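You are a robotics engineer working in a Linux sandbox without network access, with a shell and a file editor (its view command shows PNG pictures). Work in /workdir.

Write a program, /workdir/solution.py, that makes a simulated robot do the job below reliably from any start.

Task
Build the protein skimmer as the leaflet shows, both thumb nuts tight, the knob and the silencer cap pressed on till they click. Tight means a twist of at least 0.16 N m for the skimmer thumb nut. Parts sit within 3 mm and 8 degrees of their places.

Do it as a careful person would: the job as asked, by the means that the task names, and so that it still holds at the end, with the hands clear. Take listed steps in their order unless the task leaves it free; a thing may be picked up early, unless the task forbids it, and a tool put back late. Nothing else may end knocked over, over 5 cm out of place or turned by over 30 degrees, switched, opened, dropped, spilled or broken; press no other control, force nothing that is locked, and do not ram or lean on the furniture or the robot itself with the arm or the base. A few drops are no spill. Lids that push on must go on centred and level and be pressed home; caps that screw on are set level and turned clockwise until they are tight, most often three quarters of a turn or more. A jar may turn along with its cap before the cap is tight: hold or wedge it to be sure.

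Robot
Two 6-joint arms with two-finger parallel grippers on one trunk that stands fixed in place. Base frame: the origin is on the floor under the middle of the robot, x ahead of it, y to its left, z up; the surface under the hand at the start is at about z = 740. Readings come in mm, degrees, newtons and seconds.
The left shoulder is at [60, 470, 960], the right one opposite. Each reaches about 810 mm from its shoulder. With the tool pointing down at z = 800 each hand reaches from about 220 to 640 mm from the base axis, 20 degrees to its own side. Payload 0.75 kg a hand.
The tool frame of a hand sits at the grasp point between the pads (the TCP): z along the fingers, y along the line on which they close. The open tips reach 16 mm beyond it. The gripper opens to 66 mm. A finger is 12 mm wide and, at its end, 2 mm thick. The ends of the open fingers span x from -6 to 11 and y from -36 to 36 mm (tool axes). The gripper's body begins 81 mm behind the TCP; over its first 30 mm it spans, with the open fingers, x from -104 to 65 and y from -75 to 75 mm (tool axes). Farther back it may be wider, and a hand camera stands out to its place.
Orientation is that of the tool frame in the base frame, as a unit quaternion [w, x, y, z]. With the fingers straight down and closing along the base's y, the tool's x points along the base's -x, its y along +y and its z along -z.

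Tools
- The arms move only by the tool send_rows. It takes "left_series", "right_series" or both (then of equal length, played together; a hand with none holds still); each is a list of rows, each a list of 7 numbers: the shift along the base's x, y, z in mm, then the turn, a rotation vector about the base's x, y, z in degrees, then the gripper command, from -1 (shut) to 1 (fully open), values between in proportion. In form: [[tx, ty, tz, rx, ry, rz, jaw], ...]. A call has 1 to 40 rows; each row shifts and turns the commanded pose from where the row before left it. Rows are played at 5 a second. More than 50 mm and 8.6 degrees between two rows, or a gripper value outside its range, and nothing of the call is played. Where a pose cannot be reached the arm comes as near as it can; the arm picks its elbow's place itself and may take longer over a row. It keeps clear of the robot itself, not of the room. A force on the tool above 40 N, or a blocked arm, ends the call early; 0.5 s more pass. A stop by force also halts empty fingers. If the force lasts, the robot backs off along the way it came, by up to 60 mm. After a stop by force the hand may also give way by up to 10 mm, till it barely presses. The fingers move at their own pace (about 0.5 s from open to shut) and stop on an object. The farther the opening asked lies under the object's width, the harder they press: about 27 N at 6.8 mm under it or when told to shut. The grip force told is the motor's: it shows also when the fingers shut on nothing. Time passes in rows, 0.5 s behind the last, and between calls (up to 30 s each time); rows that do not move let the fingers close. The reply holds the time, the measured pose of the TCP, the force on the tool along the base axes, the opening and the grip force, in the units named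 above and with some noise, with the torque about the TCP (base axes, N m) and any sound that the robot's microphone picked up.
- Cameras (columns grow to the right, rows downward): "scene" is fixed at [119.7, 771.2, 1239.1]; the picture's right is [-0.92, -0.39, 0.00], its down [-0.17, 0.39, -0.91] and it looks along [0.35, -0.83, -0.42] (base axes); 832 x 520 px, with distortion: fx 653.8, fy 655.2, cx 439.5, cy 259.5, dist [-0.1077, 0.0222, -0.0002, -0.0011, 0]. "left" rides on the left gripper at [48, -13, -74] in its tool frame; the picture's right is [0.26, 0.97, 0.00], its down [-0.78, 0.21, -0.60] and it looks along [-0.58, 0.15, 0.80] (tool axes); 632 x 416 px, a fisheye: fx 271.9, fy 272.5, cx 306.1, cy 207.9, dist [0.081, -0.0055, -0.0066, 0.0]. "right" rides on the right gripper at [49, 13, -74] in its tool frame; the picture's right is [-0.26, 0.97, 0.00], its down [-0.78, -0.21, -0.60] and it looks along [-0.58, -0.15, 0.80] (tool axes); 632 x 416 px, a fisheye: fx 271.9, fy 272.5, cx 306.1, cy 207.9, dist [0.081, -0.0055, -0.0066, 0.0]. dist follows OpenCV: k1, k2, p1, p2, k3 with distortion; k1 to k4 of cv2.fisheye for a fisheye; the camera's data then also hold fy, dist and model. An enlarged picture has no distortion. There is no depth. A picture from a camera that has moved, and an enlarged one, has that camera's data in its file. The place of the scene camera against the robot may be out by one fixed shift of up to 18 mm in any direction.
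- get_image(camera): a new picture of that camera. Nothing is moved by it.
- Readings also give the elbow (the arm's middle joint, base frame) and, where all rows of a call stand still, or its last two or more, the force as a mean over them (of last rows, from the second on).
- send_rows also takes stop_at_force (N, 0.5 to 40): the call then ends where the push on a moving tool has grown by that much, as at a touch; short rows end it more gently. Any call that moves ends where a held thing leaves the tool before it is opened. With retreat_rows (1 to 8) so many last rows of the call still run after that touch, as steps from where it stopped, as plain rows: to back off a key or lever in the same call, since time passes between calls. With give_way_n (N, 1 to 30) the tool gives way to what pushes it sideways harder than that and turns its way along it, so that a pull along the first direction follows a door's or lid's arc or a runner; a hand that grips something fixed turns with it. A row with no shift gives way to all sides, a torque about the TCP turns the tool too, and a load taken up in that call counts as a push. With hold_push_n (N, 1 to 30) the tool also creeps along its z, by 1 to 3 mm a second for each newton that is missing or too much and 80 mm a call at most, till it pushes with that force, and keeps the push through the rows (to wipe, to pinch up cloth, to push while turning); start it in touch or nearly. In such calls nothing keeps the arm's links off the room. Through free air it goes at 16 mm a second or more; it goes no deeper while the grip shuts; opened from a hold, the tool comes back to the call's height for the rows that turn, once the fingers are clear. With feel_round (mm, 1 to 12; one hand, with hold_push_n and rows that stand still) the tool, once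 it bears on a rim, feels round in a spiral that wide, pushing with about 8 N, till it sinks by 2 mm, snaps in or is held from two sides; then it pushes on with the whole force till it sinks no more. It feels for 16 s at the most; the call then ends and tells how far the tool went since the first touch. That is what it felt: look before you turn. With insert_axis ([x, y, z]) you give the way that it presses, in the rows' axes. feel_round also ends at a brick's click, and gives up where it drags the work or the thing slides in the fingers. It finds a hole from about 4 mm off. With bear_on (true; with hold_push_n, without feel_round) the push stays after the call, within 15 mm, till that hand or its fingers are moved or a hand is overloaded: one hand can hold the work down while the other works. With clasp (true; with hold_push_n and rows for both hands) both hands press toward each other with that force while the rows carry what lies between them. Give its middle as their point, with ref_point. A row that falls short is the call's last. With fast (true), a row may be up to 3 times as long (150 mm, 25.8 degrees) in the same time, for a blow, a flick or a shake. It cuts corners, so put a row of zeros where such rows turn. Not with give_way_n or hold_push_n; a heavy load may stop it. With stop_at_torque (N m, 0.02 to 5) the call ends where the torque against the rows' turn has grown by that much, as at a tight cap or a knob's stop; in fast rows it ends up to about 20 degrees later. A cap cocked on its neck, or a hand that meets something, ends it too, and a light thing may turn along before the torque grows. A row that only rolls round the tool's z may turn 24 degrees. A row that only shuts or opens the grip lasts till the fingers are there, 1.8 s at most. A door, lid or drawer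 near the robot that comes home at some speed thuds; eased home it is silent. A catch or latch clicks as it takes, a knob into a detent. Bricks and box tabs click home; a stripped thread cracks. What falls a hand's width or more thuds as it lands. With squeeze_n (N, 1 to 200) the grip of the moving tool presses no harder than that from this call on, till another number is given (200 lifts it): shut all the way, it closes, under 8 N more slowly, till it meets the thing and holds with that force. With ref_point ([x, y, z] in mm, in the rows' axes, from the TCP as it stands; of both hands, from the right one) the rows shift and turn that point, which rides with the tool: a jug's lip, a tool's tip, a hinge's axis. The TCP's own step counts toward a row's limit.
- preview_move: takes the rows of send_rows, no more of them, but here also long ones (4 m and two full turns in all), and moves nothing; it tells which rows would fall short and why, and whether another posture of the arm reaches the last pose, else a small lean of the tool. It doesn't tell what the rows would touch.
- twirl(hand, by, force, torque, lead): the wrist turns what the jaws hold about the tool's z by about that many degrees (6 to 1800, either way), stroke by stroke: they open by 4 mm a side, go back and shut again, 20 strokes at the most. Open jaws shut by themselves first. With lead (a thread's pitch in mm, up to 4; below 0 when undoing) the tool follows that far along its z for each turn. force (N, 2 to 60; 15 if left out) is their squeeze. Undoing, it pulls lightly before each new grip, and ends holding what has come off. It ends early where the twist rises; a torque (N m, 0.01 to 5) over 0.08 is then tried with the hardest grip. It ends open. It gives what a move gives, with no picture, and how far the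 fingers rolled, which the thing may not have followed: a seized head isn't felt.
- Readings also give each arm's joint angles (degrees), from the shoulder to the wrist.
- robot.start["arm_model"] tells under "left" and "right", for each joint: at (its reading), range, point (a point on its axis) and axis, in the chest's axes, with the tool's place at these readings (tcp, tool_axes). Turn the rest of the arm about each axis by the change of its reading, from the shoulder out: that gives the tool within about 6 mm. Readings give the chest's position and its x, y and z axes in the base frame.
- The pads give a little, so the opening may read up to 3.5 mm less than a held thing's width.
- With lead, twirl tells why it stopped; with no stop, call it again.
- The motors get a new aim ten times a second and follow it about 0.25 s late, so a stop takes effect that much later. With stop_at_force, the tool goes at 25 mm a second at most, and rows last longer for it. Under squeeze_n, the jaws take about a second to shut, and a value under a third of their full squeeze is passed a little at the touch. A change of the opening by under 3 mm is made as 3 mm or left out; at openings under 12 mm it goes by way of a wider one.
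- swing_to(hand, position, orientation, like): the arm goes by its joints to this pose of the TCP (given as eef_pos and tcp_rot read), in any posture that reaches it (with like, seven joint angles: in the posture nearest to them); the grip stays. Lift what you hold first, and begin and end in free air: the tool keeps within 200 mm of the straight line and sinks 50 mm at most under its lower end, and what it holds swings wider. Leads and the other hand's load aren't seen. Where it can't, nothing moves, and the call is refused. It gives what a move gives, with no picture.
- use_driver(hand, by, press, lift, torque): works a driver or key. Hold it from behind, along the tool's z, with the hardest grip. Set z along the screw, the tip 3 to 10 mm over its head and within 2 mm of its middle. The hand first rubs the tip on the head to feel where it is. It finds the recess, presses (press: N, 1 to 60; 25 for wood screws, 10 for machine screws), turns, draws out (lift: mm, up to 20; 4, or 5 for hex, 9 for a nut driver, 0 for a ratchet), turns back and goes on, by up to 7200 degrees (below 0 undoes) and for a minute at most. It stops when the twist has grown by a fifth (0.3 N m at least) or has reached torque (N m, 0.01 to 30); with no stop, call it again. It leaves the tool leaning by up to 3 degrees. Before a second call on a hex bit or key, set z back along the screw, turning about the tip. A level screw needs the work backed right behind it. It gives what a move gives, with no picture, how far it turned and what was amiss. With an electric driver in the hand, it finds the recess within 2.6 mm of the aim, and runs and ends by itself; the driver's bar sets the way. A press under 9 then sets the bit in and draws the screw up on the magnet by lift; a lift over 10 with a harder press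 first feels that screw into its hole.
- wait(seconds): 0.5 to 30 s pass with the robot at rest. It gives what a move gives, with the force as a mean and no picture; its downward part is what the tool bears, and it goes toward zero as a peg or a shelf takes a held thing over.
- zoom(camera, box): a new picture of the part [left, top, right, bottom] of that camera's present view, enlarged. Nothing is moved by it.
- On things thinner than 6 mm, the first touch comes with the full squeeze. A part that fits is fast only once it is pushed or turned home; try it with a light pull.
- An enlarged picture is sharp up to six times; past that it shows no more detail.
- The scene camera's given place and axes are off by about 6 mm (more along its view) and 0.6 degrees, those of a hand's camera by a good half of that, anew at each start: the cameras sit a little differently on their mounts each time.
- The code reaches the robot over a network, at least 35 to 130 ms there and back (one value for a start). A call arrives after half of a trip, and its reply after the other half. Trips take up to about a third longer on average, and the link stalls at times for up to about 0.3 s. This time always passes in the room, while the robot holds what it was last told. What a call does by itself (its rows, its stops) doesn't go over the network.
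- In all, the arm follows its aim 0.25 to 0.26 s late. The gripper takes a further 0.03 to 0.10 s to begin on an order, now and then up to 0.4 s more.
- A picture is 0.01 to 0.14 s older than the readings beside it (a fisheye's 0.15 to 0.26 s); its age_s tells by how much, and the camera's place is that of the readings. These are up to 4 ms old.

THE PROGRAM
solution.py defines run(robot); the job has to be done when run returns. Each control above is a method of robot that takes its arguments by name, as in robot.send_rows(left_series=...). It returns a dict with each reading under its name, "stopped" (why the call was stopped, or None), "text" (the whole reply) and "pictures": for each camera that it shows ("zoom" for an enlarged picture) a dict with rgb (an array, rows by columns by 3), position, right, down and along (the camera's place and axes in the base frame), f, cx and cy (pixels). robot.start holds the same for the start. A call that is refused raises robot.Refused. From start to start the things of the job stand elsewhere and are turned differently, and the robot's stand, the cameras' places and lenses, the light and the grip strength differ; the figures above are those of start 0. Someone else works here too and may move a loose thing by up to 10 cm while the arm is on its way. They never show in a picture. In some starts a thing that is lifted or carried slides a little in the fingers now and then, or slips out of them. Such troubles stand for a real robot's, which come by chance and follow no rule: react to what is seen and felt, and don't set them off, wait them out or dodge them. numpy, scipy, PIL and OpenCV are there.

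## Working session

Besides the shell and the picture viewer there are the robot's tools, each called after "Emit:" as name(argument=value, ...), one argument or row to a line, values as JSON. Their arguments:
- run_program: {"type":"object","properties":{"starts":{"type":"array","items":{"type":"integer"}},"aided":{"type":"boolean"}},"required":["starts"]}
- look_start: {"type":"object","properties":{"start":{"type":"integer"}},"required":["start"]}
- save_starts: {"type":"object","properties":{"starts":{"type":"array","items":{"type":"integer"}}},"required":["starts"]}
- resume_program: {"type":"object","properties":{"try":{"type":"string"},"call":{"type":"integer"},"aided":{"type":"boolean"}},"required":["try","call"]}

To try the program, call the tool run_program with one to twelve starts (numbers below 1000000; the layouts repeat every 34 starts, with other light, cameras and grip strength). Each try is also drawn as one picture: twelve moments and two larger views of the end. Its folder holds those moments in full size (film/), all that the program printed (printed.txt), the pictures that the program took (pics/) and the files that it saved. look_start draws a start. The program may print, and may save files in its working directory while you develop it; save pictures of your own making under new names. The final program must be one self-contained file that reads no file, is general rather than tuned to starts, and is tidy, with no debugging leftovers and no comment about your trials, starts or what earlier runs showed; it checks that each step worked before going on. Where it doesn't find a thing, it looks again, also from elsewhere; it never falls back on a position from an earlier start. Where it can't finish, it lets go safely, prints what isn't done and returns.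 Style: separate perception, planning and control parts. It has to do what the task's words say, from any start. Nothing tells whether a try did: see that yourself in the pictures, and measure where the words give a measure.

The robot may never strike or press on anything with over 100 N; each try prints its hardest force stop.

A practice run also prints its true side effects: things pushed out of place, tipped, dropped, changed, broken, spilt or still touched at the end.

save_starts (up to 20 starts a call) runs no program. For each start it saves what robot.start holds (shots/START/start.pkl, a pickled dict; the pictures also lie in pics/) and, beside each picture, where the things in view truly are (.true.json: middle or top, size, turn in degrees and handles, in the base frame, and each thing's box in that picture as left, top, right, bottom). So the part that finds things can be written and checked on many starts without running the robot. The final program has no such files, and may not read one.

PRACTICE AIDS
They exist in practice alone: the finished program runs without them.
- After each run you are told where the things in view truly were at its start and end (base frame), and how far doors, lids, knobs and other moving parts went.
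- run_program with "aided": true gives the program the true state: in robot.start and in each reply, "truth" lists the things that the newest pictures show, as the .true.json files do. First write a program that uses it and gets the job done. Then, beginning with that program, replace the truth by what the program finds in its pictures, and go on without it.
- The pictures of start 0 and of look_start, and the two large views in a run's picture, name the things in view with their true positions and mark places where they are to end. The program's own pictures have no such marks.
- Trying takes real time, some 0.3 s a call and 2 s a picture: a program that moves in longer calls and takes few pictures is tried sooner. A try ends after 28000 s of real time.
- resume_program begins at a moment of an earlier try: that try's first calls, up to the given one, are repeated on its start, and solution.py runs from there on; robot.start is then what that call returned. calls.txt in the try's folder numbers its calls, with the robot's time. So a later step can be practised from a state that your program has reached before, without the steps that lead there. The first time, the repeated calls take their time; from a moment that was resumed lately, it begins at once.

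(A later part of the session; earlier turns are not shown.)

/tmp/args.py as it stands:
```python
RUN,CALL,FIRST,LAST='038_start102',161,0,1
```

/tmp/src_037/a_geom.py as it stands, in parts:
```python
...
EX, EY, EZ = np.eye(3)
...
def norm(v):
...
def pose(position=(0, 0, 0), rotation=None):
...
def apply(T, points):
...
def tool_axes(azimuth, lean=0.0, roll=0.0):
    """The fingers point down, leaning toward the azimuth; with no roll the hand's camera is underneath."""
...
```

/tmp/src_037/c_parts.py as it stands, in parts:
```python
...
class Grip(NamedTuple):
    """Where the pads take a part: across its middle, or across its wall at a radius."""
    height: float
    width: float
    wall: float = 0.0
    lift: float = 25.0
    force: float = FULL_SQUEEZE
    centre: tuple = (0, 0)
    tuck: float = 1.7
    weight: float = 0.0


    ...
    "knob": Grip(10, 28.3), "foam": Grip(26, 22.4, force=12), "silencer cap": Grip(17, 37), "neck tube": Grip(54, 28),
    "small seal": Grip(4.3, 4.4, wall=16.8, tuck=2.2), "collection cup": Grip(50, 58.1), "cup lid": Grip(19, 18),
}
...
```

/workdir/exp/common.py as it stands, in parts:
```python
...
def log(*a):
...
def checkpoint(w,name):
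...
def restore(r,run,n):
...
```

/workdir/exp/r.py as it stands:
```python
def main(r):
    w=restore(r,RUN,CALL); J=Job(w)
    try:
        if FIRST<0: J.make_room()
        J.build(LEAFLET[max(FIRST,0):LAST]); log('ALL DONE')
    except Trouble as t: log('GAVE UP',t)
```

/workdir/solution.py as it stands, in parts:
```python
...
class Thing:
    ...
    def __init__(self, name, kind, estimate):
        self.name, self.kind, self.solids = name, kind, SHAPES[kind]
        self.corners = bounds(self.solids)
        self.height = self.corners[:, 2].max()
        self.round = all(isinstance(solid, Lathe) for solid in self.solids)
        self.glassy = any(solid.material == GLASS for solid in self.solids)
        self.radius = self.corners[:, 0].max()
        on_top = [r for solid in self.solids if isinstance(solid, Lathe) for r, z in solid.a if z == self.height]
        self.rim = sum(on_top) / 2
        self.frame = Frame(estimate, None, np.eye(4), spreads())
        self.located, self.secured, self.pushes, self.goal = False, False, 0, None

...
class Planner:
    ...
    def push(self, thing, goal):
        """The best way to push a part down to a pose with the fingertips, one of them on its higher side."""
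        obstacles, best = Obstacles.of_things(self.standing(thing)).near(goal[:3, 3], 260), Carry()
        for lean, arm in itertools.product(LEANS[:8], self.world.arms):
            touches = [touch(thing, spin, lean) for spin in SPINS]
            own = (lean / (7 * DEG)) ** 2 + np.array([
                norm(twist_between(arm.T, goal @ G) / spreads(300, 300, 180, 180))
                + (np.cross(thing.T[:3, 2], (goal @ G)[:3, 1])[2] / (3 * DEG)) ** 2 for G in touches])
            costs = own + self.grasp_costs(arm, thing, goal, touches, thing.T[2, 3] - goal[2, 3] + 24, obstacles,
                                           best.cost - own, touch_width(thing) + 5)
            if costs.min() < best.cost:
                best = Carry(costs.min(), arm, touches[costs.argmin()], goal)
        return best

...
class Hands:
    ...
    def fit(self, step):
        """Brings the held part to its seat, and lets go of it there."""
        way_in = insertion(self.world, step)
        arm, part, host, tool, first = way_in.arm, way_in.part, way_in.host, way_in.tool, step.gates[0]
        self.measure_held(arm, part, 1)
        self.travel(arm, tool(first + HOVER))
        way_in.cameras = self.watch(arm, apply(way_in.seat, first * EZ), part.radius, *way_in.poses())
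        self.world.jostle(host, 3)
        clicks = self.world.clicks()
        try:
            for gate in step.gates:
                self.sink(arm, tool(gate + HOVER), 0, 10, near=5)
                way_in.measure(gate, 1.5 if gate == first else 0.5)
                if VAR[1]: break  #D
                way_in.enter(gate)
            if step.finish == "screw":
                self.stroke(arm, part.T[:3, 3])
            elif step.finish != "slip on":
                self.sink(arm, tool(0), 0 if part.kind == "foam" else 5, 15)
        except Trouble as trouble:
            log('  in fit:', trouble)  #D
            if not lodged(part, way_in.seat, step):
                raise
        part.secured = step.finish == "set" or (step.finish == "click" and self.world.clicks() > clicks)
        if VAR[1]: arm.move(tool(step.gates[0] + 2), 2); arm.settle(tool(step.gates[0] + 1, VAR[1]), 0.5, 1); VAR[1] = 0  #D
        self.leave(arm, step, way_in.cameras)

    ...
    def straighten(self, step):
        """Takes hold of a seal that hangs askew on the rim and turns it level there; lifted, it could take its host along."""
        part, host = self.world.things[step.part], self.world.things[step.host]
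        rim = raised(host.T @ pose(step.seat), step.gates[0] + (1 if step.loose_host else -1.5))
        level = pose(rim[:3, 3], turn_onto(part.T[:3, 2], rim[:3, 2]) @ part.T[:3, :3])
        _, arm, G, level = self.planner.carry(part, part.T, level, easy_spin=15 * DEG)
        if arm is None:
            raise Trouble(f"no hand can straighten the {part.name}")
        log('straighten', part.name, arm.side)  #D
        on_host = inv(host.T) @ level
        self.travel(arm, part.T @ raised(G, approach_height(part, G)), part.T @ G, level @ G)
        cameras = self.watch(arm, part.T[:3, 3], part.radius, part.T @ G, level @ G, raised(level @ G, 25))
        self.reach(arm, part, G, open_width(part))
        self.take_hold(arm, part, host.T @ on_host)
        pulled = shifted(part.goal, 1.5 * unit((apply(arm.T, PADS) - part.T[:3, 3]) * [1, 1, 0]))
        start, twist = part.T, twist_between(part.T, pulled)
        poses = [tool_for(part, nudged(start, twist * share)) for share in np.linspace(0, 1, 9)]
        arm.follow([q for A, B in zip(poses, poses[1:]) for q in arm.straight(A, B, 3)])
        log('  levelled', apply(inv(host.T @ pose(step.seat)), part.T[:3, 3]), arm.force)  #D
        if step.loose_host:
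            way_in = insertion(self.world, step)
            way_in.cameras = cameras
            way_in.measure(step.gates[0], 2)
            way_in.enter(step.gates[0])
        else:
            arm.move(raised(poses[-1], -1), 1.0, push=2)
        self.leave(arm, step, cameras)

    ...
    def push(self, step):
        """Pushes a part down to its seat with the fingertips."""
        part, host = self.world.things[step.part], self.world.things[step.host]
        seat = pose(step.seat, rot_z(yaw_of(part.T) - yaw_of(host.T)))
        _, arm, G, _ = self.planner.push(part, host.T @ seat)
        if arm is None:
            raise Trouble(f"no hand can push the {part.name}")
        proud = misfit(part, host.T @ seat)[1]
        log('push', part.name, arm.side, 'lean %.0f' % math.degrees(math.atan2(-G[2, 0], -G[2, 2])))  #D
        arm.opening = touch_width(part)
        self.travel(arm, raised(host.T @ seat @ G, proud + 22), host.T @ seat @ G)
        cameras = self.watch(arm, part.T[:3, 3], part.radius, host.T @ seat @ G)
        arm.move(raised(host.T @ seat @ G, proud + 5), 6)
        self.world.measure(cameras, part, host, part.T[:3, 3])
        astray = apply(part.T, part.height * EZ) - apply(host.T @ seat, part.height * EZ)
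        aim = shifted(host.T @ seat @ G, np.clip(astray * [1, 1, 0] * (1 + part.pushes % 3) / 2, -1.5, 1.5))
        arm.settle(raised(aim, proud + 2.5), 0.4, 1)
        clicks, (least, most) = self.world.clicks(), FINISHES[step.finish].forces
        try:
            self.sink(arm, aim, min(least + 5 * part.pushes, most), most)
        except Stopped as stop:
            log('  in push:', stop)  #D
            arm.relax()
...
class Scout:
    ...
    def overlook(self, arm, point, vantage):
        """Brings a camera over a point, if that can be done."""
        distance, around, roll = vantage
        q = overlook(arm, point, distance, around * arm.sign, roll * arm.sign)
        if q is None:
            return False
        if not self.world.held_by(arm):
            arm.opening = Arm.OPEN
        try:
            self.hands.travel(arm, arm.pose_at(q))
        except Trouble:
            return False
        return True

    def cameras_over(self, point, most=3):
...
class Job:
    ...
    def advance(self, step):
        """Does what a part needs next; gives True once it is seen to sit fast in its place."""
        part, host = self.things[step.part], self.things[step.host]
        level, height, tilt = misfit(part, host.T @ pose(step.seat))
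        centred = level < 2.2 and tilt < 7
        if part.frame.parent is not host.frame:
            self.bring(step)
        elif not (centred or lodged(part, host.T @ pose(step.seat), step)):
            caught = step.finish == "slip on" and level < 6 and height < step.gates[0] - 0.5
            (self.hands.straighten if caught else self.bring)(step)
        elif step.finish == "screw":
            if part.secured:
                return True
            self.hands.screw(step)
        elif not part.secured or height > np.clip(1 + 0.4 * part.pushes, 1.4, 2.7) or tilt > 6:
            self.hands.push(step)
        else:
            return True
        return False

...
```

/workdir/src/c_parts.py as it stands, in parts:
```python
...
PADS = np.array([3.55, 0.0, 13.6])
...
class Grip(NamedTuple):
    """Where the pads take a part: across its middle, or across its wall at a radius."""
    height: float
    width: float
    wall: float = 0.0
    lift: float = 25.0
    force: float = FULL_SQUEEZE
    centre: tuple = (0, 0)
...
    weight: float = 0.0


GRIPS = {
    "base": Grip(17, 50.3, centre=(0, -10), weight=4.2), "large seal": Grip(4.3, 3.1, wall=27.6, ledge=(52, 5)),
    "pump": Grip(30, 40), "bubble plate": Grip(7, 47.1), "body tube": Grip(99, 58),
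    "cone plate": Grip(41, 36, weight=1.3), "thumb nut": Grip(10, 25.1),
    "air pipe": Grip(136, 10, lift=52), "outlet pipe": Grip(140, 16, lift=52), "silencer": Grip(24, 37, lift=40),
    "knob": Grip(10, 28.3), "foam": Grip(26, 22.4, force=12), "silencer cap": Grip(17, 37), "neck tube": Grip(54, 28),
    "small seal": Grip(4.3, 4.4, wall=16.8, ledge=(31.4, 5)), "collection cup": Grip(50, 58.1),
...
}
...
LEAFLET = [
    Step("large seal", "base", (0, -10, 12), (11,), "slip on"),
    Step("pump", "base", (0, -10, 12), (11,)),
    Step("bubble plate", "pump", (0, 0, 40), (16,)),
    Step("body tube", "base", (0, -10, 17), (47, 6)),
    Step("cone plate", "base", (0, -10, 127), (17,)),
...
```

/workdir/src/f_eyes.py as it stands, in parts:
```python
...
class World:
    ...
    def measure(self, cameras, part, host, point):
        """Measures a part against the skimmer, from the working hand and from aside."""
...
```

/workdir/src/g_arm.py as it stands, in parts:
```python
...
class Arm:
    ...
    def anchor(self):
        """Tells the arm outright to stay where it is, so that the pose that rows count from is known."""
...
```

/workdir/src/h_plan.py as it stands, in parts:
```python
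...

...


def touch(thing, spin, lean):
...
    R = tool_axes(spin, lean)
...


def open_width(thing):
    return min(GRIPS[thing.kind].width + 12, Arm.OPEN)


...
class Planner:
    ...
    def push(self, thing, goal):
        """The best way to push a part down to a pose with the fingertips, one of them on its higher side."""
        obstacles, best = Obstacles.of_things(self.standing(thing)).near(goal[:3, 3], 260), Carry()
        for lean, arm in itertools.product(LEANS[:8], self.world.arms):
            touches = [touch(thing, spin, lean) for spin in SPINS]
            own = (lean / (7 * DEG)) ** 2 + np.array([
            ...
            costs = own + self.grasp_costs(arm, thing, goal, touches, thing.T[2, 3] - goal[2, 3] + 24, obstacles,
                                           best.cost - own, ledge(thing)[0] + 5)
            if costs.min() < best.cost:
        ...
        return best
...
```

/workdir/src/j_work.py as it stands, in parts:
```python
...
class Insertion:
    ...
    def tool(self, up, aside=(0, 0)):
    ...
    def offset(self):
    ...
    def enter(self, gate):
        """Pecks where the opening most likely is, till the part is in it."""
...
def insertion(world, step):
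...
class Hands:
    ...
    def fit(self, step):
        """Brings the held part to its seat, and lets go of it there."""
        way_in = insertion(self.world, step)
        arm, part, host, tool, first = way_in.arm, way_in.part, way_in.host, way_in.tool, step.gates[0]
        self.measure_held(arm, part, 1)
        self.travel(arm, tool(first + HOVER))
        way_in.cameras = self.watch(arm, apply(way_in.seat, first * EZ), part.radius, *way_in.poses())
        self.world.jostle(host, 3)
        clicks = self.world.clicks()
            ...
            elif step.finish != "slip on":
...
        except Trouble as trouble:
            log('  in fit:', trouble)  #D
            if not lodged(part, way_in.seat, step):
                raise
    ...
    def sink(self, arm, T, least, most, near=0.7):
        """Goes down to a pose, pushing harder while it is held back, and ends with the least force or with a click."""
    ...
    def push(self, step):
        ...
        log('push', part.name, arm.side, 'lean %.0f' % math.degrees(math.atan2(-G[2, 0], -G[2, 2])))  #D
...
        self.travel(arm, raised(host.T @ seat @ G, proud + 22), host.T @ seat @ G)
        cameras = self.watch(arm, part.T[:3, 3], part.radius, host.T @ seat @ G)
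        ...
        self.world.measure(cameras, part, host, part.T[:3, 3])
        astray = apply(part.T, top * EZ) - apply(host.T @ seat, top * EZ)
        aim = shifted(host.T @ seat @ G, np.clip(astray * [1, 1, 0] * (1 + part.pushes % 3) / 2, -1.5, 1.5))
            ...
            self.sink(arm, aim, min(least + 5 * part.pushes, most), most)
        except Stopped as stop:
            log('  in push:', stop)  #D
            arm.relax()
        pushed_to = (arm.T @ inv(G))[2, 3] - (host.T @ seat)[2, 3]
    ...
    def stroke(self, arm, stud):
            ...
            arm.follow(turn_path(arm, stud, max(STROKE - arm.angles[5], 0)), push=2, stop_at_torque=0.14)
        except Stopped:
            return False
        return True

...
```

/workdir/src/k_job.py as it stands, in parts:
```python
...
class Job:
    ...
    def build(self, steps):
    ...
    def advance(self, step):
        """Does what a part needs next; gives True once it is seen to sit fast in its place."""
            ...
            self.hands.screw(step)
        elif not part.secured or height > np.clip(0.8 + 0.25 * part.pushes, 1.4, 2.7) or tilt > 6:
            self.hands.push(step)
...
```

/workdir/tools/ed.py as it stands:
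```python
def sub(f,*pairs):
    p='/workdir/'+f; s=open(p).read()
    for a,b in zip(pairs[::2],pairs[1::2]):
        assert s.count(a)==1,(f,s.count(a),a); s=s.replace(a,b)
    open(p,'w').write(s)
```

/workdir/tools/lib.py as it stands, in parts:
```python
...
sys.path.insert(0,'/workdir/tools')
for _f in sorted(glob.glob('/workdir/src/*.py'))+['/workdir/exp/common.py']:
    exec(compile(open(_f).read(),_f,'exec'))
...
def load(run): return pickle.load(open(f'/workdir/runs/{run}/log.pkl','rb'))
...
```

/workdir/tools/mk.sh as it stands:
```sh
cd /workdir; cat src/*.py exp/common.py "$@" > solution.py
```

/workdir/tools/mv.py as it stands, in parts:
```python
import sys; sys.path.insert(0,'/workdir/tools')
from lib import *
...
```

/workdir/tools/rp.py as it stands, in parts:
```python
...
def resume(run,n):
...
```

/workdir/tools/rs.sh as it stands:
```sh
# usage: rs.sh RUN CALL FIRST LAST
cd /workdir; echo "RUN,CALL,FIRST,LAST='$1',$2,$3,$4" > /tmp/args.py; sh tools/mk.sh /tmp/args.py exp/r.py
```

View /tmp/m.png

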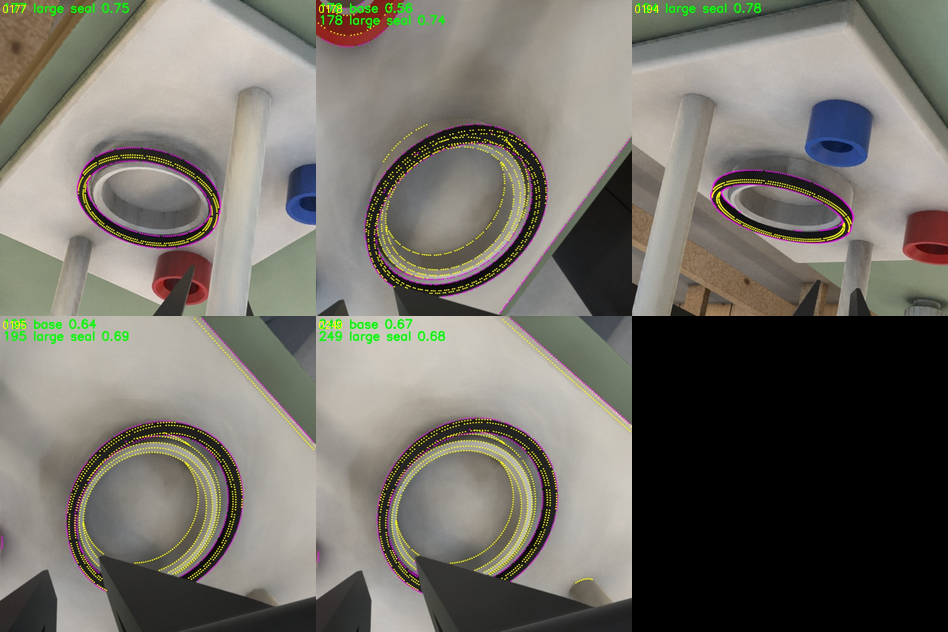

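```bash
cd /workdir; python3 - <<'E'
import sys; sys.path.insert(0,'tools')
from ed import sub
sub('src/j_work.py','''        if step.loose_host:
            way_in = insertion(self.world, step)
            way_in.cameras = cameras
            way_in.measure(step.gates[0], 2)
            way_in.enter(step.gates[0])
''','''        way_in = insertion(self.world, step)
        way_in.cameras = cameras
        way_in.measure(step.gates[0], 2)
        if step.loose_host or norm(way_in.offset()[:2]) > 1.7:
            way_in.enter(step.gates[0])
''','''                self.sink(arm, tool(0), 0 if part.kind == "foam" else 5, 15)
''','''                self.sink(arm, tool(0), 0 if part.kind == "foam" else 5, 25 if step.finish == "press" else 15)
''','''        arm.opening = touch_width(part)
''','''        arm.opening, top = ledge(part)
''','''apply(part.T, part.height * EZ) - apply(host.T @ seat, part.height * EZ)''','''apply(part.T, top * EZ) - apply(host.T @ seat, top * EZ)''')
sub('src/h_plan.py','''def touch(thing, spin, lean):
    """The tool's pose in a part's axes with the fingertips resting on its top."""
    R = tool_axes(spin, lean)
    return pose(thing.height * EZ - R @ (PADS + [5 * np.sign(lean), 0, 2]), R)


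def touch_width(thing):
    return 2 * thing.rim - GRIPS[thing.kind].tuck
''','''def ledge(thing):
    """How far apart and how high on a part the fingertips push it: on its top rim, unless its grip names a better place."""
    rim = [r for solid in thing.solids if isinstance(solid, Lathe) for r, z in solid.a if z == thing.height]
    return GRIPS[thing.kind].ledge or (sum(rim) - 1.7, thing.height)


def touch(thing, spin, lean):
    """The tool's pose in a part's axes with the fingertips resting on its ledge."""
    R = tool_axes(spin, lean)
    return pose(ledge(thing)[1] * EZ - R @ (PADS + [5 * np.sign(lean), 0, 2]), R)
''','touch_width(thing) + 5','ledge(thing)[0] + 5')
sub('src/f_eyes.py','''        on_top = [r for solid in self.solids if isinstance(solid, Lathe) for r, z in solid.a if z == self.height]
        self.rim = sum(on_top) / 2
''','')
sub('src/c_parts.py','    tuck: float = 1.7\n','    ledge: tuple = ()\n','tuck=3)','ledge=(52, 5))','tuck=2.2), "collection cup": Grip(50, 58.1), "cup lid": Grip(19, 18),','ledge=(31.4, 5)), "collection cup": Grip(50, 58.1),\n    "cup lid": Grip(19, 18, ledge=(40, 10)),')
sub('src/k_job.py','np.clip(1 + 0.4 * part.pushes, 1.4, 2.7)','np.clip(0.8 + 0.25 * part.pushes, 1.4, 2.7)')
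E
grep -n "touch_width\|\.rim\|tuck" src/*.py tools/dry.py
cat > /tmp/a.py <<'E'
import sys; sys.path.insert(0,'/workdir/tools')
import glob
_g=glob.glob; glob.glob=lambda p:_g(p.replace('/workdir/src','/tmp/src_037'))
from rp import *
w,J=resume('038_start118',1143)
os.chdir('/workdir/runs/038_start118'); r=w.arms[0].robot
J.advance(LEAFLET[16]); r.n=r.k; checkpoint(w,'x')
J.advance(LEAFLET[16]); r.n=r.k; checkpoint(w,'x')
E
python3 /tmp/a.py | tail -2; ls runs/038_start118/ck_1[12]*; sh tools/rs.sh 038_start118 1200 16 17
```

```text
1143 0|   width 16.5
1143 0|   measured [ 0.38 -0.22 20.38] tilt 0.2 F [ -6.2 -13.6  -5.5]
runs/038_start118/ck_1110.pkl
runs/038_start118/ck_1143.pkl
runs/038_start118/ck_1224.pklTraceback (most recent call last):
  File "/tmp/a.py", line 7, in <module>
    J.advance(LEAFLET[16]); r.n=r.k; checkpoint(w,'x')
    ~~~~~~~~~^^^^^^^^^^^^^
  File "/tmp/src_037/k_job.py", line 286, in advance
    self.bring(step)
    ~~~~~~~~~~^^^^^^
  File "/tmp/src_037/k_job.py", line 311, in bring
    self.hands.fit(step)
    ~~~~~~~~~~~~~~^^^^^^
  File "/tmp/src_037/j_work.py", line 282, in fit
    way_in.enter(gate)
    ~~~~~~~~~~~~^^^^^^
  File "/tmp/src_037/j_work.py", line 114, in enter
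    landed = self.peck(gate, aside)
  File "/tmp/src_037/j_work.py", line 86, in peck
    arm.settle(self.tool(gate + 2.5, aside), 0.8, 2, 3)
    ~~~~~~~~~~^^^^^^^^^^^^^^^^^^^^^^^^^^^^^^^^^^^^^^^^^
  File "/tmp/src_037/g_arm.py", line 163, in settle
    self.move(T)
    ~~~~~~~~~^^^
  File "/tmp/src_037/g_arm.py", line 152, in move
    self.follow(self.straight(self.T, T, step), **options)
    ~~~~~~~~~~~^^^^^^^^^^^^^^^^^^^^^^^^^^^^^^^^^^^^^^^^^^^
  File "/tmp/src_037/g_arm.py", line 122, in follow
    self.send([self.aim(q, before) - force * jacobian(q)[2] / self.STIFFNESS
    ~~~~~~~~~^^^^^^^^^^^^^^^^^^^^^^^^^^^^^^^^^^^^^^^^^^^^^^^^^^^^^^^^^^^^^^^
               for before, q, force in zip([self.angles, *path], path, pushes)], **options)
               ^^^^^^^^^^^^^^^^^^^^^^^^^^^^^^^^^^^^^^^^^^^^^^^^^^^^^^^^^^^^^^^^^^^^^^^^^^^^
  File "/tmp/src_037/g_arm.py", line 105, in send
    self.take(self.robot.send_rows(**{f"{self.side}_series": rows[first:first + 40]}, **options))
              ~~~~~~~~~~~~~~~~~~~~^^^^^^^^^^^^^^^^^^^^^^^^^^^^^^^^^^^^^^^^^^^^^^^^^^^^^^^^^^^^^^
  File "/workdir/tools/lib.py", line 19, in f
    s.k+=1; e=s.L[s.k]; assert e['call']==name,(s.k,name,e['call']); return dict(e['rep'],pictures={c:rgb(p) for c,p in e['rep']['pictures'].items()})
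                               ^^^^^^^^^^^^^^^
AssertionError: (1165, 'send_rows', 'wait')
```

Emit:
resume_program(
  try="038_start118",
  call=1200,
  aided=true,
)

```text
start 118: the program crashed; ended at 1663 s after 0 calls; force stops 1, the hardest at 40 N; side effects: none; picture: runs/040_start118/film.png
truly, at the start (base frame, mm): skimmer base middle [489.0, 31.0, 812.0], turned -179.0 degrees; large seal middle [338.0, 288.0, 759.0], turned -92.0 degrees; skimmer pump middle [491.0, 251.0, 768.0], turned -143.0 degrees; bubble plate middle [442.0, 358.0, 746.0], turned 138.0 degrees; body tube middle [327.0, 65.0, 795.0], turned -158.0 degrees; cone plate middle [593.0, 253.0, 765.0], turned -94.0 degrees; outlet pipe middle [598.0, -182.0, 823.0], turned -90.0 degrees; air pipe middle [598.0, -232.0, 820.0], turned -90.0 degrees; air silencer middle [533.0, -251.0, 758.0], turned 3.0 degrees; silencer foam middle [360.0, -316.0, 756.0], turned 88.0 degrees; neck tube middle [472.0, -293.0, 772.0], turned -46.0 degrees; small seal middle [335.0, 208.0, 759.0], turned -92.0 degrees; collection cup middle [459.0, -213.0, 770.0], turned 14.0 degrees; cup lid middle [365.0, -220.0, 753.0], turned -35.0 degrees; skimmer thumb nut middle [537.0, -70.0, 748.0], turned -34.0 degrees; skimmer thumb nut middle [444.0, 159.0, 748.0], turned -140.0 degrees
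truly, at the end (base frame, mm): skimmer base middle [328.0, -3.0, 812.0], turned -92.0 degrees; large seal middle [318.0, -3.0, 754.0], turned -50.0 degrees; skimmer pump middle [318.0, -3.0, 780.0], turned 171.0 degrees; bubble plate middle [319.0, -4.0, 798.0], turned 92.0 degrees; body tube middle [318.0, -4.0, 812.0], turned -169.0 degrees; cone plate middle [330.0, -3.0, 892.0], turned -92.0 degrees; outlet pipe middle [363.0, -51.0, 827.0], turned -62.0 degrees; air pipe middle [366.0, 41.0, 824.0], turned -55.0 degrees; air silencer middle [366.0, 41.0, 903.0], turned 51.0 degrees; silencer foam middle [366.0, 41.0, 917.0], turned 36.0 degrees; neck tube middle [318.0, -3.0, 935.0], turned -7.0 degrees; small seal middle [317.0, -2.0, 920.0], turned -34.0 degrees; collection cup middle [318.0, -3.0, 952.0], turned 38.0 degrees; cup lid middle [318.0, -3.0, 991.0], turned -46.0 degrees; skimmer thumb nut middle [316.0, -69.0, 884.0], turned -42.0 degrees; skimmer thumb nut middle [320.0, 63.0, 884.0], turned -127.0 degrees
```

```bash
cd /workdir; grep -v "   fit\|guess" runs/040_start118/dbg.txt | cut -c1-160; sh tools/rs.sh 038_start102 161 0 1
```

```text
0 0| Traceback (most recent call last):
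  File "solution.py", line 2621, in run
    try: main(rec)
         ~~~~^^^^^
  File "solution.py", line 2659, in main
    w=restore(r,RUN,CALL); J=Job(w)
  File "solution.py", line 2645, in restore
    d=pickle.load(open(f'/workdir/runs/{run}/ck_{n}.pkl','rb')); old(d); now=r.start; r.start=d['start']; w=World(r); F=w.estimate.frames; w.estimate.P=d['P']; 
                  ~~~~^^^^^^^^^^^^^^^^^^^^^^^^^^^^^^^^^^^^^^^^
FileNotFoundError: [Errno 2] No such file or directory: '/workdir/runs/038_start118/ck_1200.pkl'
```

Emit:
resume_program(
  try="038_start102",
  call=161,
  aided=true,
)

```text
start 102: the program ran to its end; ended at 339 s after 115 calls; force stops 1, the hardest at 42 N; side effects: none; picture: runs/041_start102/film.png
truly, at the start (base frame, mm): skimmer base middle [492.0, -105.0, 812.0], turned -7.0 degrees; large seal middle [345.0, 172.0, 759.0], turned -68.0 degrees; skimmer pump middle [518.0, 64.0, 768.0], turned -173.0 degrees; bubble plate middle [331.0, -136.0, 746.0], turned -123.0 degrees; body tube middle [400.0, 340.0, 795.0], turned 173.0 degrees; cone plate middle [554.0, 265.0, 765.0], turned -27.0 degrees; outlet pipe middle [648.0, -250.0, 823.0], turned -93.0 degrees; air pipe middle [646.0, -300.0, 820.0], turned -93.0 degrees; air silencer middle [535.0, -296.0, 758.0], turned -121.0 degrees; silencer foam middle [534.0, -372.0, 756.0], turned -167.0 degrees; neck tube middle [427.0, -430.0, 772.0], turned -23.0 degrees; small seal middle [376.0, 98.0, 759.0], turned -68.0 degrees; collection cup middle [356.0, -437.0, 770.0], turned 93.0 degrees; cup lid middle [434.0, -343.0, 753.0], turned 103.0 degrees; skimmer thumb nut middle [451.0, 13.0, 748.0], turned -155.0 degrees; skimmer thumb nut middle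 [295.0, -250.0, 748.0], turned -5.0 degrees
truly, at the end (base frame, mm): skimmer base middle [318.0, -63.0, 812.0], turned -90.0 degrees; large seal middle [308.0, -64.0, 755.0], turned -105.0 degrees; skimmer pump middle [518.0, 64.0, 768.0], turned -173.0 degrees; bubble plate middle [449.0, -239.0, 746.0], turned -143.0 degrees; body tube middle [400.0, 340.0, 795.0], turned 173.0 degrees; cone plate middle [554.0, 265.0, 765.0], turned -27.0 degrees; outlet pipe middle [648.0, -250.0, 823.0], turned -93.0 degrees; air pipe middle [646.0, -300.0, 820.0], turned -93.0 degrees; air silencer middle [535.0, -296.0, 758.0], turned -121.0 degrees; silencer foam middle [534.0, -372.0, 756.0], turned -167.0 degrees; neck tube middle [427.0, -430.0, 772.0], turned -23.0 degrees; small seal middle [376.0, 98.0, 759.0], turned -68.0 degrees; collection cup middle [356.0, -437.0, 770.0], turned 93.0 degrees; cup lid middle [434.0, -343.0, 753.0], turned 103.0 degrees; skimmer thumb nut middle [451.0, 13.0, 748.0], turned -155.0 degrees; skimmer thumb nut middle [295.0, -250.0, 748.0], turned -5.0 degrees
```

```bash
cd /workdir; grep -v "   fit\|guess" runs/041_start102/dbg.txt | cut -c1-160
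```

```text
161 0| CHECKPOINT 0 large seal
161 0| straighten large seal right
170 241|   at [-0.52  0.31 -0.28  0.06  0.14 -0.22]
171 242|   width 2.8
172 244|   levelled [-1.56 -1.52 10.84] [-8.5 -9.8  6.5]
176 245|   measured [-1.4  -1.83  9.93] tilt 2.5 F [ -8.6 -10.4   5.8]
177 247|   aligned [0. 0.] [-0.07 -0.72 14.87]
178 249|   landed [0.39 0.89 9.63] [-6.3 -7.3  2.7]
179 250|   pushed 1 [-0.48  1.52  7.41] [2.3 3.  4. ]
180 251|   pushed 3 [-0.63  1.7   6.53] [-3.8 -4.3  4.4]
184 252|   measured [-0.98  1.56  8.5 ] tilt 3.5 F [-2.9 -5.   6.2]
185 254|   aligned [-0.19 -0.44] [-0.42  0.14 15.07]
186 256|   landed [-1.32  0.29 10.18] [-3.5 -5.2  3.6]
187 257|   pushed 1 [-1.27  0.12  9.69] [-0.1  0.9  3.8]
188 258|   pushed 3 [0.39 1.13 7.36] [0.3 0.3 4.5]
192 259|   measured [-0.6   1.45  8.75] tilt 2.8 F [-0.6  0.9  4.5]
193 261|   aligned [ 0.24 -0.54] [ 0.19  0.15 15.32]
194 262|   landed [ 0.75  0.06 10.89] [-1.5 -2.   4.4]
195 264|   pushed 1 [ 0.31  0.26 10.44] [ -6.7 -10.1   6.4]
196 265|   pushed 3 [ 0.22  0.36 10.17] [2.2 2.6 9.5]
200 266|   measured [0.06 1.05 9.31] tilt 2.6 F [1.4 1.5 9.5]
206 270| FITTED large seal [0.08 2.13 8.05] tilt 6.1 False
206 270| push large seal right lean 0
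217 286|   sink 0.0 [ 0.04  0.56 10.64] [-0.1  0.1 11.3]
218 288|   sink 5.0 [ 0.05  0.61 10.56] [ 0.4  0.2 11.3]
219 289|   sink 10.0 [ 0.12  0.4  10.26] [ 1.2  2.1 16.3]
220 290|   sink 15.0 [ 0.05  0.4  10.28] [-1.5 -4.4 20.3]
221 291|   sink 20.0 [-0.08  0.5  10.08] [ 2.   3.6 25.2]
222 292|   sink 25.0 [-0.18  0.61  9.96] [ 2.6  4.7 29.9]
223 293|   sink 30.0 [-0.6   0.81  9.72] [ 2.2  4.1 33. ]
229 296| PUSHED large seal [-0.21  1.67  8.22] tilt 4.4 False to 10.0
229 296| push large seal right lean 0
240 306|   sink 0.0 [0.15 1.31 9.9 ] [ -6.8 -11.    8. ]
241 307|   sink 5.0 [0.2  1.23 9.79] [-2.3 -2.5  9. ]
242 309|   sink 10.0 [0.17 1.33 9.79] [ 1.7  6.4 13.5]
243 310|   sink 15.0 [0.1  1.26 9.78] [ 1.4  3.2 16.5]
244 311|   sink 20.0 [0.01 1.3  9.68] [-2.2 -1.3 23.8]
245 313|   sink 25.0 [0.01 1.32 9.46] [ 4.6  7.5 29.3]
246 314|   sink 30.0 [-0.21  1.35  9.36] [ 2.9  4.1 30.8]
252 317| PUSHED large seal [-0.31  1.41  8.24] tilt 4.3 False to 9.5
252 317| push large seal right lean 0
263 327|   sink 0.0 [-0.75  0.6   9.23] [-6.1 -8.9  8.9]
264 328|   sink 5.0 [-0.62  0.5   9.28] [-5.6 -6.2 10.6]
265 329|   sink 10.0 [-0.77  0.69  9.06] [-0.9  0.3 16.5]
266 330|   sink 15.0 [-0.73  0.73  8.95] [-0.4  0.2 20.7]
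267 332|   sink 20.0 [-0.69  0.79  8.49] [-1.3  0.8 24.9]
268 333|   sink 25.0 [-0.78  1.13  8.23] [-1.3  0.2 27.7]
269 334|    TEXT send_rows stopped in row 4 (right hand): the force on the tool passed its limit at 42 N (the readings are from after the stop); the commanded p
270 335|   in push: stopped in row 4 (right hand): the force on the tool passed its limit at 42 N (the readings are from after the stop); the commanded pose is 
276 339| PUSHED large seal [ 0.64 -0.11  0.23] tilt 0.1 True to 0.4
276 339| CHECKPOINT end
276 339| ALL DONE
```

```bash
cd /workdir; cp runs/038_start118/ck_1224.pkl runs/038_start118/ck_1200.pkl; cat > exp/lid.py <<'E'
def main(r):
    w=restore(r,'038_start118',1200); J=Job(w)
    for a in w.arms: a.anchor()
    w.things['cup lid'].pushes=1
    try:
        J.build(LEAFLET[16:]); log('ALL DONE')
    except Trouble as t: log('GAVE UP',t)
E
sh tools/mk.sh exp/lid.py
```

```text
(no output)
```

Emit:
resume_program(
  try="038_start118",
  call=1200,
  aided=true,
)

```text
start 118: the program ran to its end; ended at 1691 s after 24 calls; force stops 0; side effects: none; picture: runs/042_start118/film.png
truly, at the start (base frame, mm): skimmer base middle [489.0, 31.0, 812.0], turned -179.0 degrees; large seal middle [338.0, 288.0, 759.0], turned -92.0 degrees; skimmer pump middle [491.0, 251.0, 768.0], turned -143.0 degrees; bubble plate middle [442.0, 358.0, 746.0], turned 138.0 degrees; body tube middle [327.0, 65.0, 795.0], turned -158.0 degrees; cone plate middle [593.0, 253.0, 765.0], turned -94.0 degrees; outlet pipe middle [598.0, -182.0, 823.0], turned -90.0 degrees; air pipe middle [598.0, -232.0, 820.0], turned -90.0 degrees; air silencer middle [533.0, -251.0, 758.0], turned 3.0 degrees; silencer foam middle [360.0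, -316.0, 756.0], turned 88.0 degrees; neck tube middle [472.0, -293.0, 772.0], turned -46.0 degrees; small seal middle [335.0, 208.0, 759.0], turned -92.0 degrees; collection cup middle [459.0, -213.0, 770.0], turned 14.0 degrees; cup lid middle [365.0, -220.0, 753.0], turned -35.0 degrees; skimmer thumb nut middle [537.0, -70.0, 748.0], turned -34.0 degrees; skimmer thumb nut middle [444.0, 159.0, 748.0], turned -140.0 degrees
truly, at the end (base frame, mm): skimmer base middle [328.0, -3.0, 812.0], turned -92.0 degrees; large seal middle [318.0, -3.0, 754.0], turned -50.0 degrees; skimmer pump middle [319.0, -4.0, 780.0], turned 171.0 degrees; bubble plate middle [319.0, -4.0, 798.0], turned 92.0 degrees; body tube middle [318.0, -4.0, 812.0], turned -169.0 degrees; cone plate middle [331.0, -3.0, 892.0], turned -92.0 degrees; outlet pipe middle [363.0, -51.0, 827.0], turned -62.0 degrees; air pipe middle [366.0, 41.0, 825.0], turned -55.0 degrees; air silencer middle [366.0, 41.0, 903.0], turned 51.0 degrees; neck tube middle [318.0, -3.0, 935.0], turned -7.0 degrees; small seal middle [317.0, -3.0, 920.0], turned -33.0 degrees; collection cup middle [318.0, -4.0, 952.0], turned 38.0 degrees; cup lid middle [318.0, -4.0, 989.0], turned -46.0 degrees; skimmer thumb nut middle [316.0, -69.0, 884.0], turned -42.0 degrees; skimmer thumb nut middle [320.0, 63.0, 884.0], turned -127.0 degrees; level knob middle [363.0, -51.0, 899.0], turned 27.0 degrees
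```

```bash
cd /workdir; grep -v "   fit\|guess" runs/042_start118/dbg.txt | cut -c1-160; python3 - <<'E'
import sys; sys.path.insert(0,'/workdir/tools')
from lib import *
for run,a,b in (('038_start106',143,150),):
    for e in load(run)[a:b]:
        r=e['rep']
        if e['call']=='zoom': continue
        print(e['n'],e['call'],r['left_eef_pos'],r['left_force'],r['left_joint angles'])
        if e['n'] in(145,146): print(np.array(e['kw']['left_series'])[:7])
E
```

```text
1226 1664| CHECKPOINT 16 cup lid
1226 1664| push cup lid right lean 7
1235 1674|   sink 0.0 [-0.35 -0.49  3.49] [ 8.8 14.5  4.5]
1236 1675|   sink 5.0 [-0.28 -0.15  3.27] [-5.8 -9.8  3.9]
1237 1676|   sink 10.0 [-0.08 -0.02  3.27] [ 0.9  4.2 17. ]
1238 1677|   sink 15.0 [-1.6  -0.24  2.75] [-5.6 -5.4 16.6]
1239 1679|   sink 20.0 [ 0.36 -0.31  0.06] [ 1.6  6.3 27.8]
1240 1680|   sink 20.0 [-0.4  -1.95  0.34] [ 4.   9.6 19.2]
1241 1682|   sink 25.0 [ 0.11 -0.3  -0.13] [ 0.7  4.2 29.8]
1242 1684|   sink 30.0 [-0.62 -2.29  0.14] [ 4.9 12.5 29.5]
1243 1686|   sink 35.0 [-0.65 -1.46  0.17] [-7.8 -9.6 31.6]
1248 1690| PUSHED cup lid [-0.45 -0.33  0.01] tilt 0.4 True to 1.0
1248 1690| CHECKPOINT end
1248 1690| ALL DONE
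143 send_rows [593.3, 48.1, 775.9] [13.3, -13.0, -5.9] [46.1, 65.0, 0.0, 46.1, -41.5, 43.9, 63.6]
144 send_rows [592.3, 48.3, 776.0] [1.1, 0.6, -1.4] [46.1, 64.7, 0.0, 46.7, -41.5, 43.7, 63.5]
145 send_rows [594.6, 49.5, 801.4] [15.2, -15.0, -11.4] [46.2, 62.1, 0.0, 47.4, -41.8, 45.1, 62.0]
[[ 6.   -1.   25.2  -0.04 -2.35 -0.78 -1.  ]
 [-0.2   0.4   6.3   0.01 -0.02  0.05 -1.  ]
 [-0.1   0.4   6.3   0.01 -0.03  0.06 -1.  ]
 [-0.2   0.4   6.3   0.01 -0.03  0.05 -1.  ]]
146 send_rows [591.5, 56.8, 812.8] [4.6, -3.1, -1.2] [46.2, 61.1, 0.0, 46.3, -39.6, 49.6, 57.1]
[[ 4.6  -0.7  24.2   0.3  -1.93 -0.28 -1.  ]
 [-0.4   1.2  16.5   0.03 -0.09  0.2  -1.  ]
 [-0.9   1.5  16.4   0.01 -0.05  0.17 -1.  ]
 [-1.2   1.7  16.1  -0.   -0.    0.13 -1.  ]
 [ 0.1   1.3  16.7   0.04 -0.16  0.34 -1.  ]
 [-0.4   1.5  16.5   0.01 -0.09  0.3  -1.  ]
 [-1.    1.7  16.3  -0.02 -0.02  0.24 -1.  ]]
147 swing_to [594.1, 57.3, 814.8] [-3.2, 3.5, -5.1] [46.2, 61.1, 0.0, 46.4, -41.0, 49.3, 57.1]
148 send_rows [597.3, 57.5, 817.9] [-0.5, 1.6, -5.7] [46.2, 61.1, 0.0, 46.4, -42.6, 48.9, 57.1]
149 send_rows [600.9, 59.4, 839.7] [-1.9, 0.5, -10.0] [46.2, 59.5, 0.0, 45.9, -43.3, 50.4, 55.7]
```

```bash
cd /workdir; cat > tools/final.sh <<'E'
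cd /workdir; cat src/*.py | grep -v '#D$' > solution.py
E
python3 - <<'E'
import sys; sys.path.insert(0,'tools')
from ed import sub
sub('src/j_work.py','''        except Trouble as trouble:
            log('  in fit:', trouble)  #D
''','''        except Trouble:
            log('  in fit:', traceback.format_exc().split('\\n')[-2])  #D
''','''        except Stopped as stop:
            log('  in push:', stop)  #D
''','''        except Stopped:
            log('  in push: stopped')  #D
''')
E
sh tools/final.sh; python3 -m pyflakes solution.py 2>&1 | head; python3 -c "import solution"; grep -n "log(\|VAR\|checkpoint\|#D\|U6\|DBG\|truth" solution.py; awk 'length>130' solution.py | wc -l; wc -l solution.py; python3 - <<'E'
import ast,re,builtins,collections
src=open('/workdir/solution.py').read(); t=ast.parse(src)
words=collections.Counter(re.findall(r'\w+',src))
for n in ast.walk(t):
    if isinstance(n,(ast.FunctionDef,ast.ClassDef)) and words[n.name]<2: print('unused',n.name)
    if isinstance(n,ast.Name) and isinstance(n.ctx,ast.Store) and words[n.id]<2: print('unused var',n.id)
    if isinstance(n,ast.Attribute) and isinstance(n.ctx,ast.Store) and len(re.findall(r'\.'+n.attr+r'\b',src))<2: print('unused attr',n.attr)
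    if isinstance(n,ast.alias) and words[(n.asname or n.name).split('.')[-1]]<2: print('unused import',n.name)
    if isinstance(n,ast.FunctionDef):
        loads={m.id for m in ast.walk(n) if isinstance(m,ast.Name) and isinstance(m.ctx,ast.Load)}
        for v in {m.id for m in ast.walk(n) if isinstance(m,ast.Name) and isinstance(m.ctx,ast.Store)}|{a.arg for a in n.args.args}:
            if v not in loads and v not in('_','self','cls'): print('unused local',n.name,v)
import solution,dis,types
def codes(c):
    yield c
    for k in c.co_consts:
        if isinstance(k,types.CodeType): yield from codes(k)
for c in codes(compile(src,'s','exec')):
    for i in dis.get_instructions(c):
        if i.opname=='LOAD_GLOBAL' and not hasattr(solution,i.argval) and not hasattr(builtins,i.argval): print('UNDEFINED',i.argval,c.co_name)
E
sed -n 1,175p solution.py
```

```text
python3.13: No module named pyflakes
510:    return np.log(colours + 1.0) @ np.array([[-0.5, 0.4], [1.0, 0.0], [-0.5, -0.4]])
558:    r, g, b = np.moveaxis(np.log(colours + 0.03), -1, 0)
1138:        blueness = np.log(image + 0.03) @ np.array([-0.5, -0.5, 1], np.float32)
2
2537 solution.py
unused local outline eye
unused __len__
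unused local layer sums
unused local inside landed
unused var EY
unused attr matches
unused attr solid
unused attr faces
import contextlib
import functools
import itertools
import math
from typing import NamedTuple

import cv2
import numpy as np
from scipy.spatial import ConvexHull, cKDTree

# ======================================================================
# Geometry and kinematics
# ======================================================================

EX, EY, EZ = np.eye(3)
DEG = math.pi / 180


def unit(v):
    v = np.asarray(v, float)
    return v / np.maximum(np.linalg.norm(v, axis=-1, keepdims=True), 1e-12)


def norm(v):
    return float(np.linalg.norm(v))


def rot(vector):
    """Rotation matrix of a rotation vector in radians."""
    return cv2.Rodrigues(np.asarray(vector, float).reshape(3, 1))[0]


def rotvec(matrix):
    skew = np.array([matrix[2, 1] - matrix[1, 2], matrix[0, 2] - matrix[2, 0], matrix[1, 0] - matrix[0, 1]]) / 2
    sine, cosine = norm(skew), (np.trace(matrix) - 1) / 2
    if cosine < -0.9:
        return cv2.Rodrigues(np.ascontiguousarray(matrix))[0].ravel()
    return skew if sine < 1e-9 else skew * (math.atan2(sine, cosine) / sine)


def rot_y(a):
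    c, s = math.cos(a), math.sin(a)
    return np.array([[c, 0, s], [0, 1, 0], [-s, 0, c]])


def rot_z(a):
    c, s = math.cos(a), math.sin(a)
    return np.array([[c, -s, 0], [s, c, 0], [0, 0, 1]])


def pose(position=(0, 0, 0), rotation=None):
    T = np.eye(4)
    T[:3, 3] = position
    if rotation is not None:
        T[:3, :3] = rotation
    return T


def inv(T):
    return pose(-T[:3, :3].T @ T[:3, 3], T[:3, :3].T)


def apply(T, points):
    return np.asarray(points, float) @ T[:3, :3].T + T[:3, 3]


def shifted(T, by):
    return pose(T[:3, 3] + by, T[:3, :3])


def raised(T, by):
    return shifted(T, EZ * by)


def spun(T, angle):
    """The pose turned about its own z."""
    return pose(T[:3, 3], T[:3, :3] @ rot_z(angle))


def nudged(T, twist):
    """The pose shifted by twist[:3] and turned about its own origin by twist[3:], in the outer axes."""
    return pose(T[:3, 3] + twist[:3], rot(twist[3:]) @ T[:3, :3])


def twist_between(A, B):
    return np.concatenate([B[:3, 3] - A[:3, 3], rotvec(B[:3, :3] @ A[:3, :3].T)])


def turn_onto(a, b):
    """The least rotation that takes direction a to direction b."""
    axis = np.cross(a, b)
    return rot(unit(axis) * math.atan2(norm(axis), np.dot(a, b)))


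def angle_between(a, b):
    return math.atan2(norm(np.cross(a, b)), np.dot(a, b))


def wrap(angle):
    return (angle + math.pi) % (2 * math.pi) - math.pi


def yaw_of(T):
    return math.atan2(T[1, 0], T[0, 0])


def from_quaternion(q):
    q = unit(q)
    return rot(unit(q[1:]) * 2 * math.atan2(norm(q[1:]), q[0]))


def to_quaternion(R):
    v = rotvec(R)
    return [math.cos(norm(v) / 2), *(unit(v) * math.sin(norm(v) / 2))]


def tool_axes(azimuth, lean=0.0, roll=0.0):
    """The fingers point down, leaning toward the azimuth; with no roll the hand's camera is underneath."""
    return rot_z(azimuth) @ rot_y(math.pi - lean) @ rot_z(roll)


# An arm's joints are waist, shoulder, elbow, forearm roll, wrist pitch and wrist roll; its origin is the shoulder.
UPPER_ARM, FOREARM, HAND = np.array([59.55, 0.0, 300.0]), 300.0, 199.75
JOINT_LOW, JOINT_HIGH = np.radians([-168, -99, 26, -135, 14, -164]), np.radians([168, 66, 170, 135, 118, 164])
JOINT_ENDS = np.radians([174, 69.5, 177, 172, 125, 174])


def chain(q):
    """Points on the joints' axes, the axes, and the tool's pose."""
    R1 = rot_z(q[0])
    elbow = R1 @ rot_y(q[1]) @ UPPER_ARM
    R3 = R1 @ rot_y(q[1] + q[2])
    wrist = elbow + R3[:, 2] * FOREARM
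    R4 = R3 @ rot_z(q[3])
    R6 = R4 @ rot_y(q[4]) @ rot_z(q[5])
    points = np.array([np.zeros(3), np.zeros(3), elbow, wrist, wrist, wrist])
    axes = np.array([EZ, R1[:, 1], R1[:, 1], R3[:, 2], R4[:, 1], R6[:, 2]])
    return points, axes, pose(wrist + R6[:, 2] * HAND, R6)


def forward(q):
    return chain(q)[2]


def jacobian(q):
    points, axes, T = chain(q)
    return np.vstack([np.cross(axes, T[:3, 3] - points).T, axes.T])


def inverse(T, limits=True):
    """Joint angles with the elbow up and the wrist bent downward, or None."""
    w = T[:3, 3] - T[:3, 2] * HAND
    out, span, upper = math.hypot(w[0], w[1]), norm(w), norm(UPPER_ARM)
    cosine = (span ** 2 - upper ** 2 - FOREARM ** 2) / (2 * upper * FOREARM)
    if abs(cosine) >= 1:
        return None
    bend, crank = math.acos(cosine), math.atan2(UPPER_ARM[0], UPPER_ARM[2])
    q0 = math.atan2(w[1], w[0])
    q1 = math.atan2(out, w[2]) - math.atan2(FOREARM * math.sin(bend), upper + FOREARM * cosine) - crank
    q2 = bend + crank
    W = (rot_z(q0) @ rot_y(q1 + q2)).T @ T[:3, :3]
    q = np.array([q0, q1, q2, math.atan2(W[1, 2], W[0, 2]), math.acos(min(1.0, max(-1.0, W[2, 2]))),
                  math.atan2(W[2, 1], -W[2, 0])])
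    if limits and (np.any(q < JOINT_LOW) or np.any(q > JOINT_HIGH)):
        return None
    return q


def weight_torques(q):
    """The torques of the arm's own weight at its joints, in N m."""
    points, axes, T = chain(q)
    hand = 0.8 * 100 * T[:3, 2]
    forearm = hand + 1.17 * (points[3] - points[2])
    arm = forearm + 2.09 * points[2]
    return 0.00981 * (np.cross([arm, arm, forearm, hand, hand, hand], -EZ) * axes).sum(1)
```

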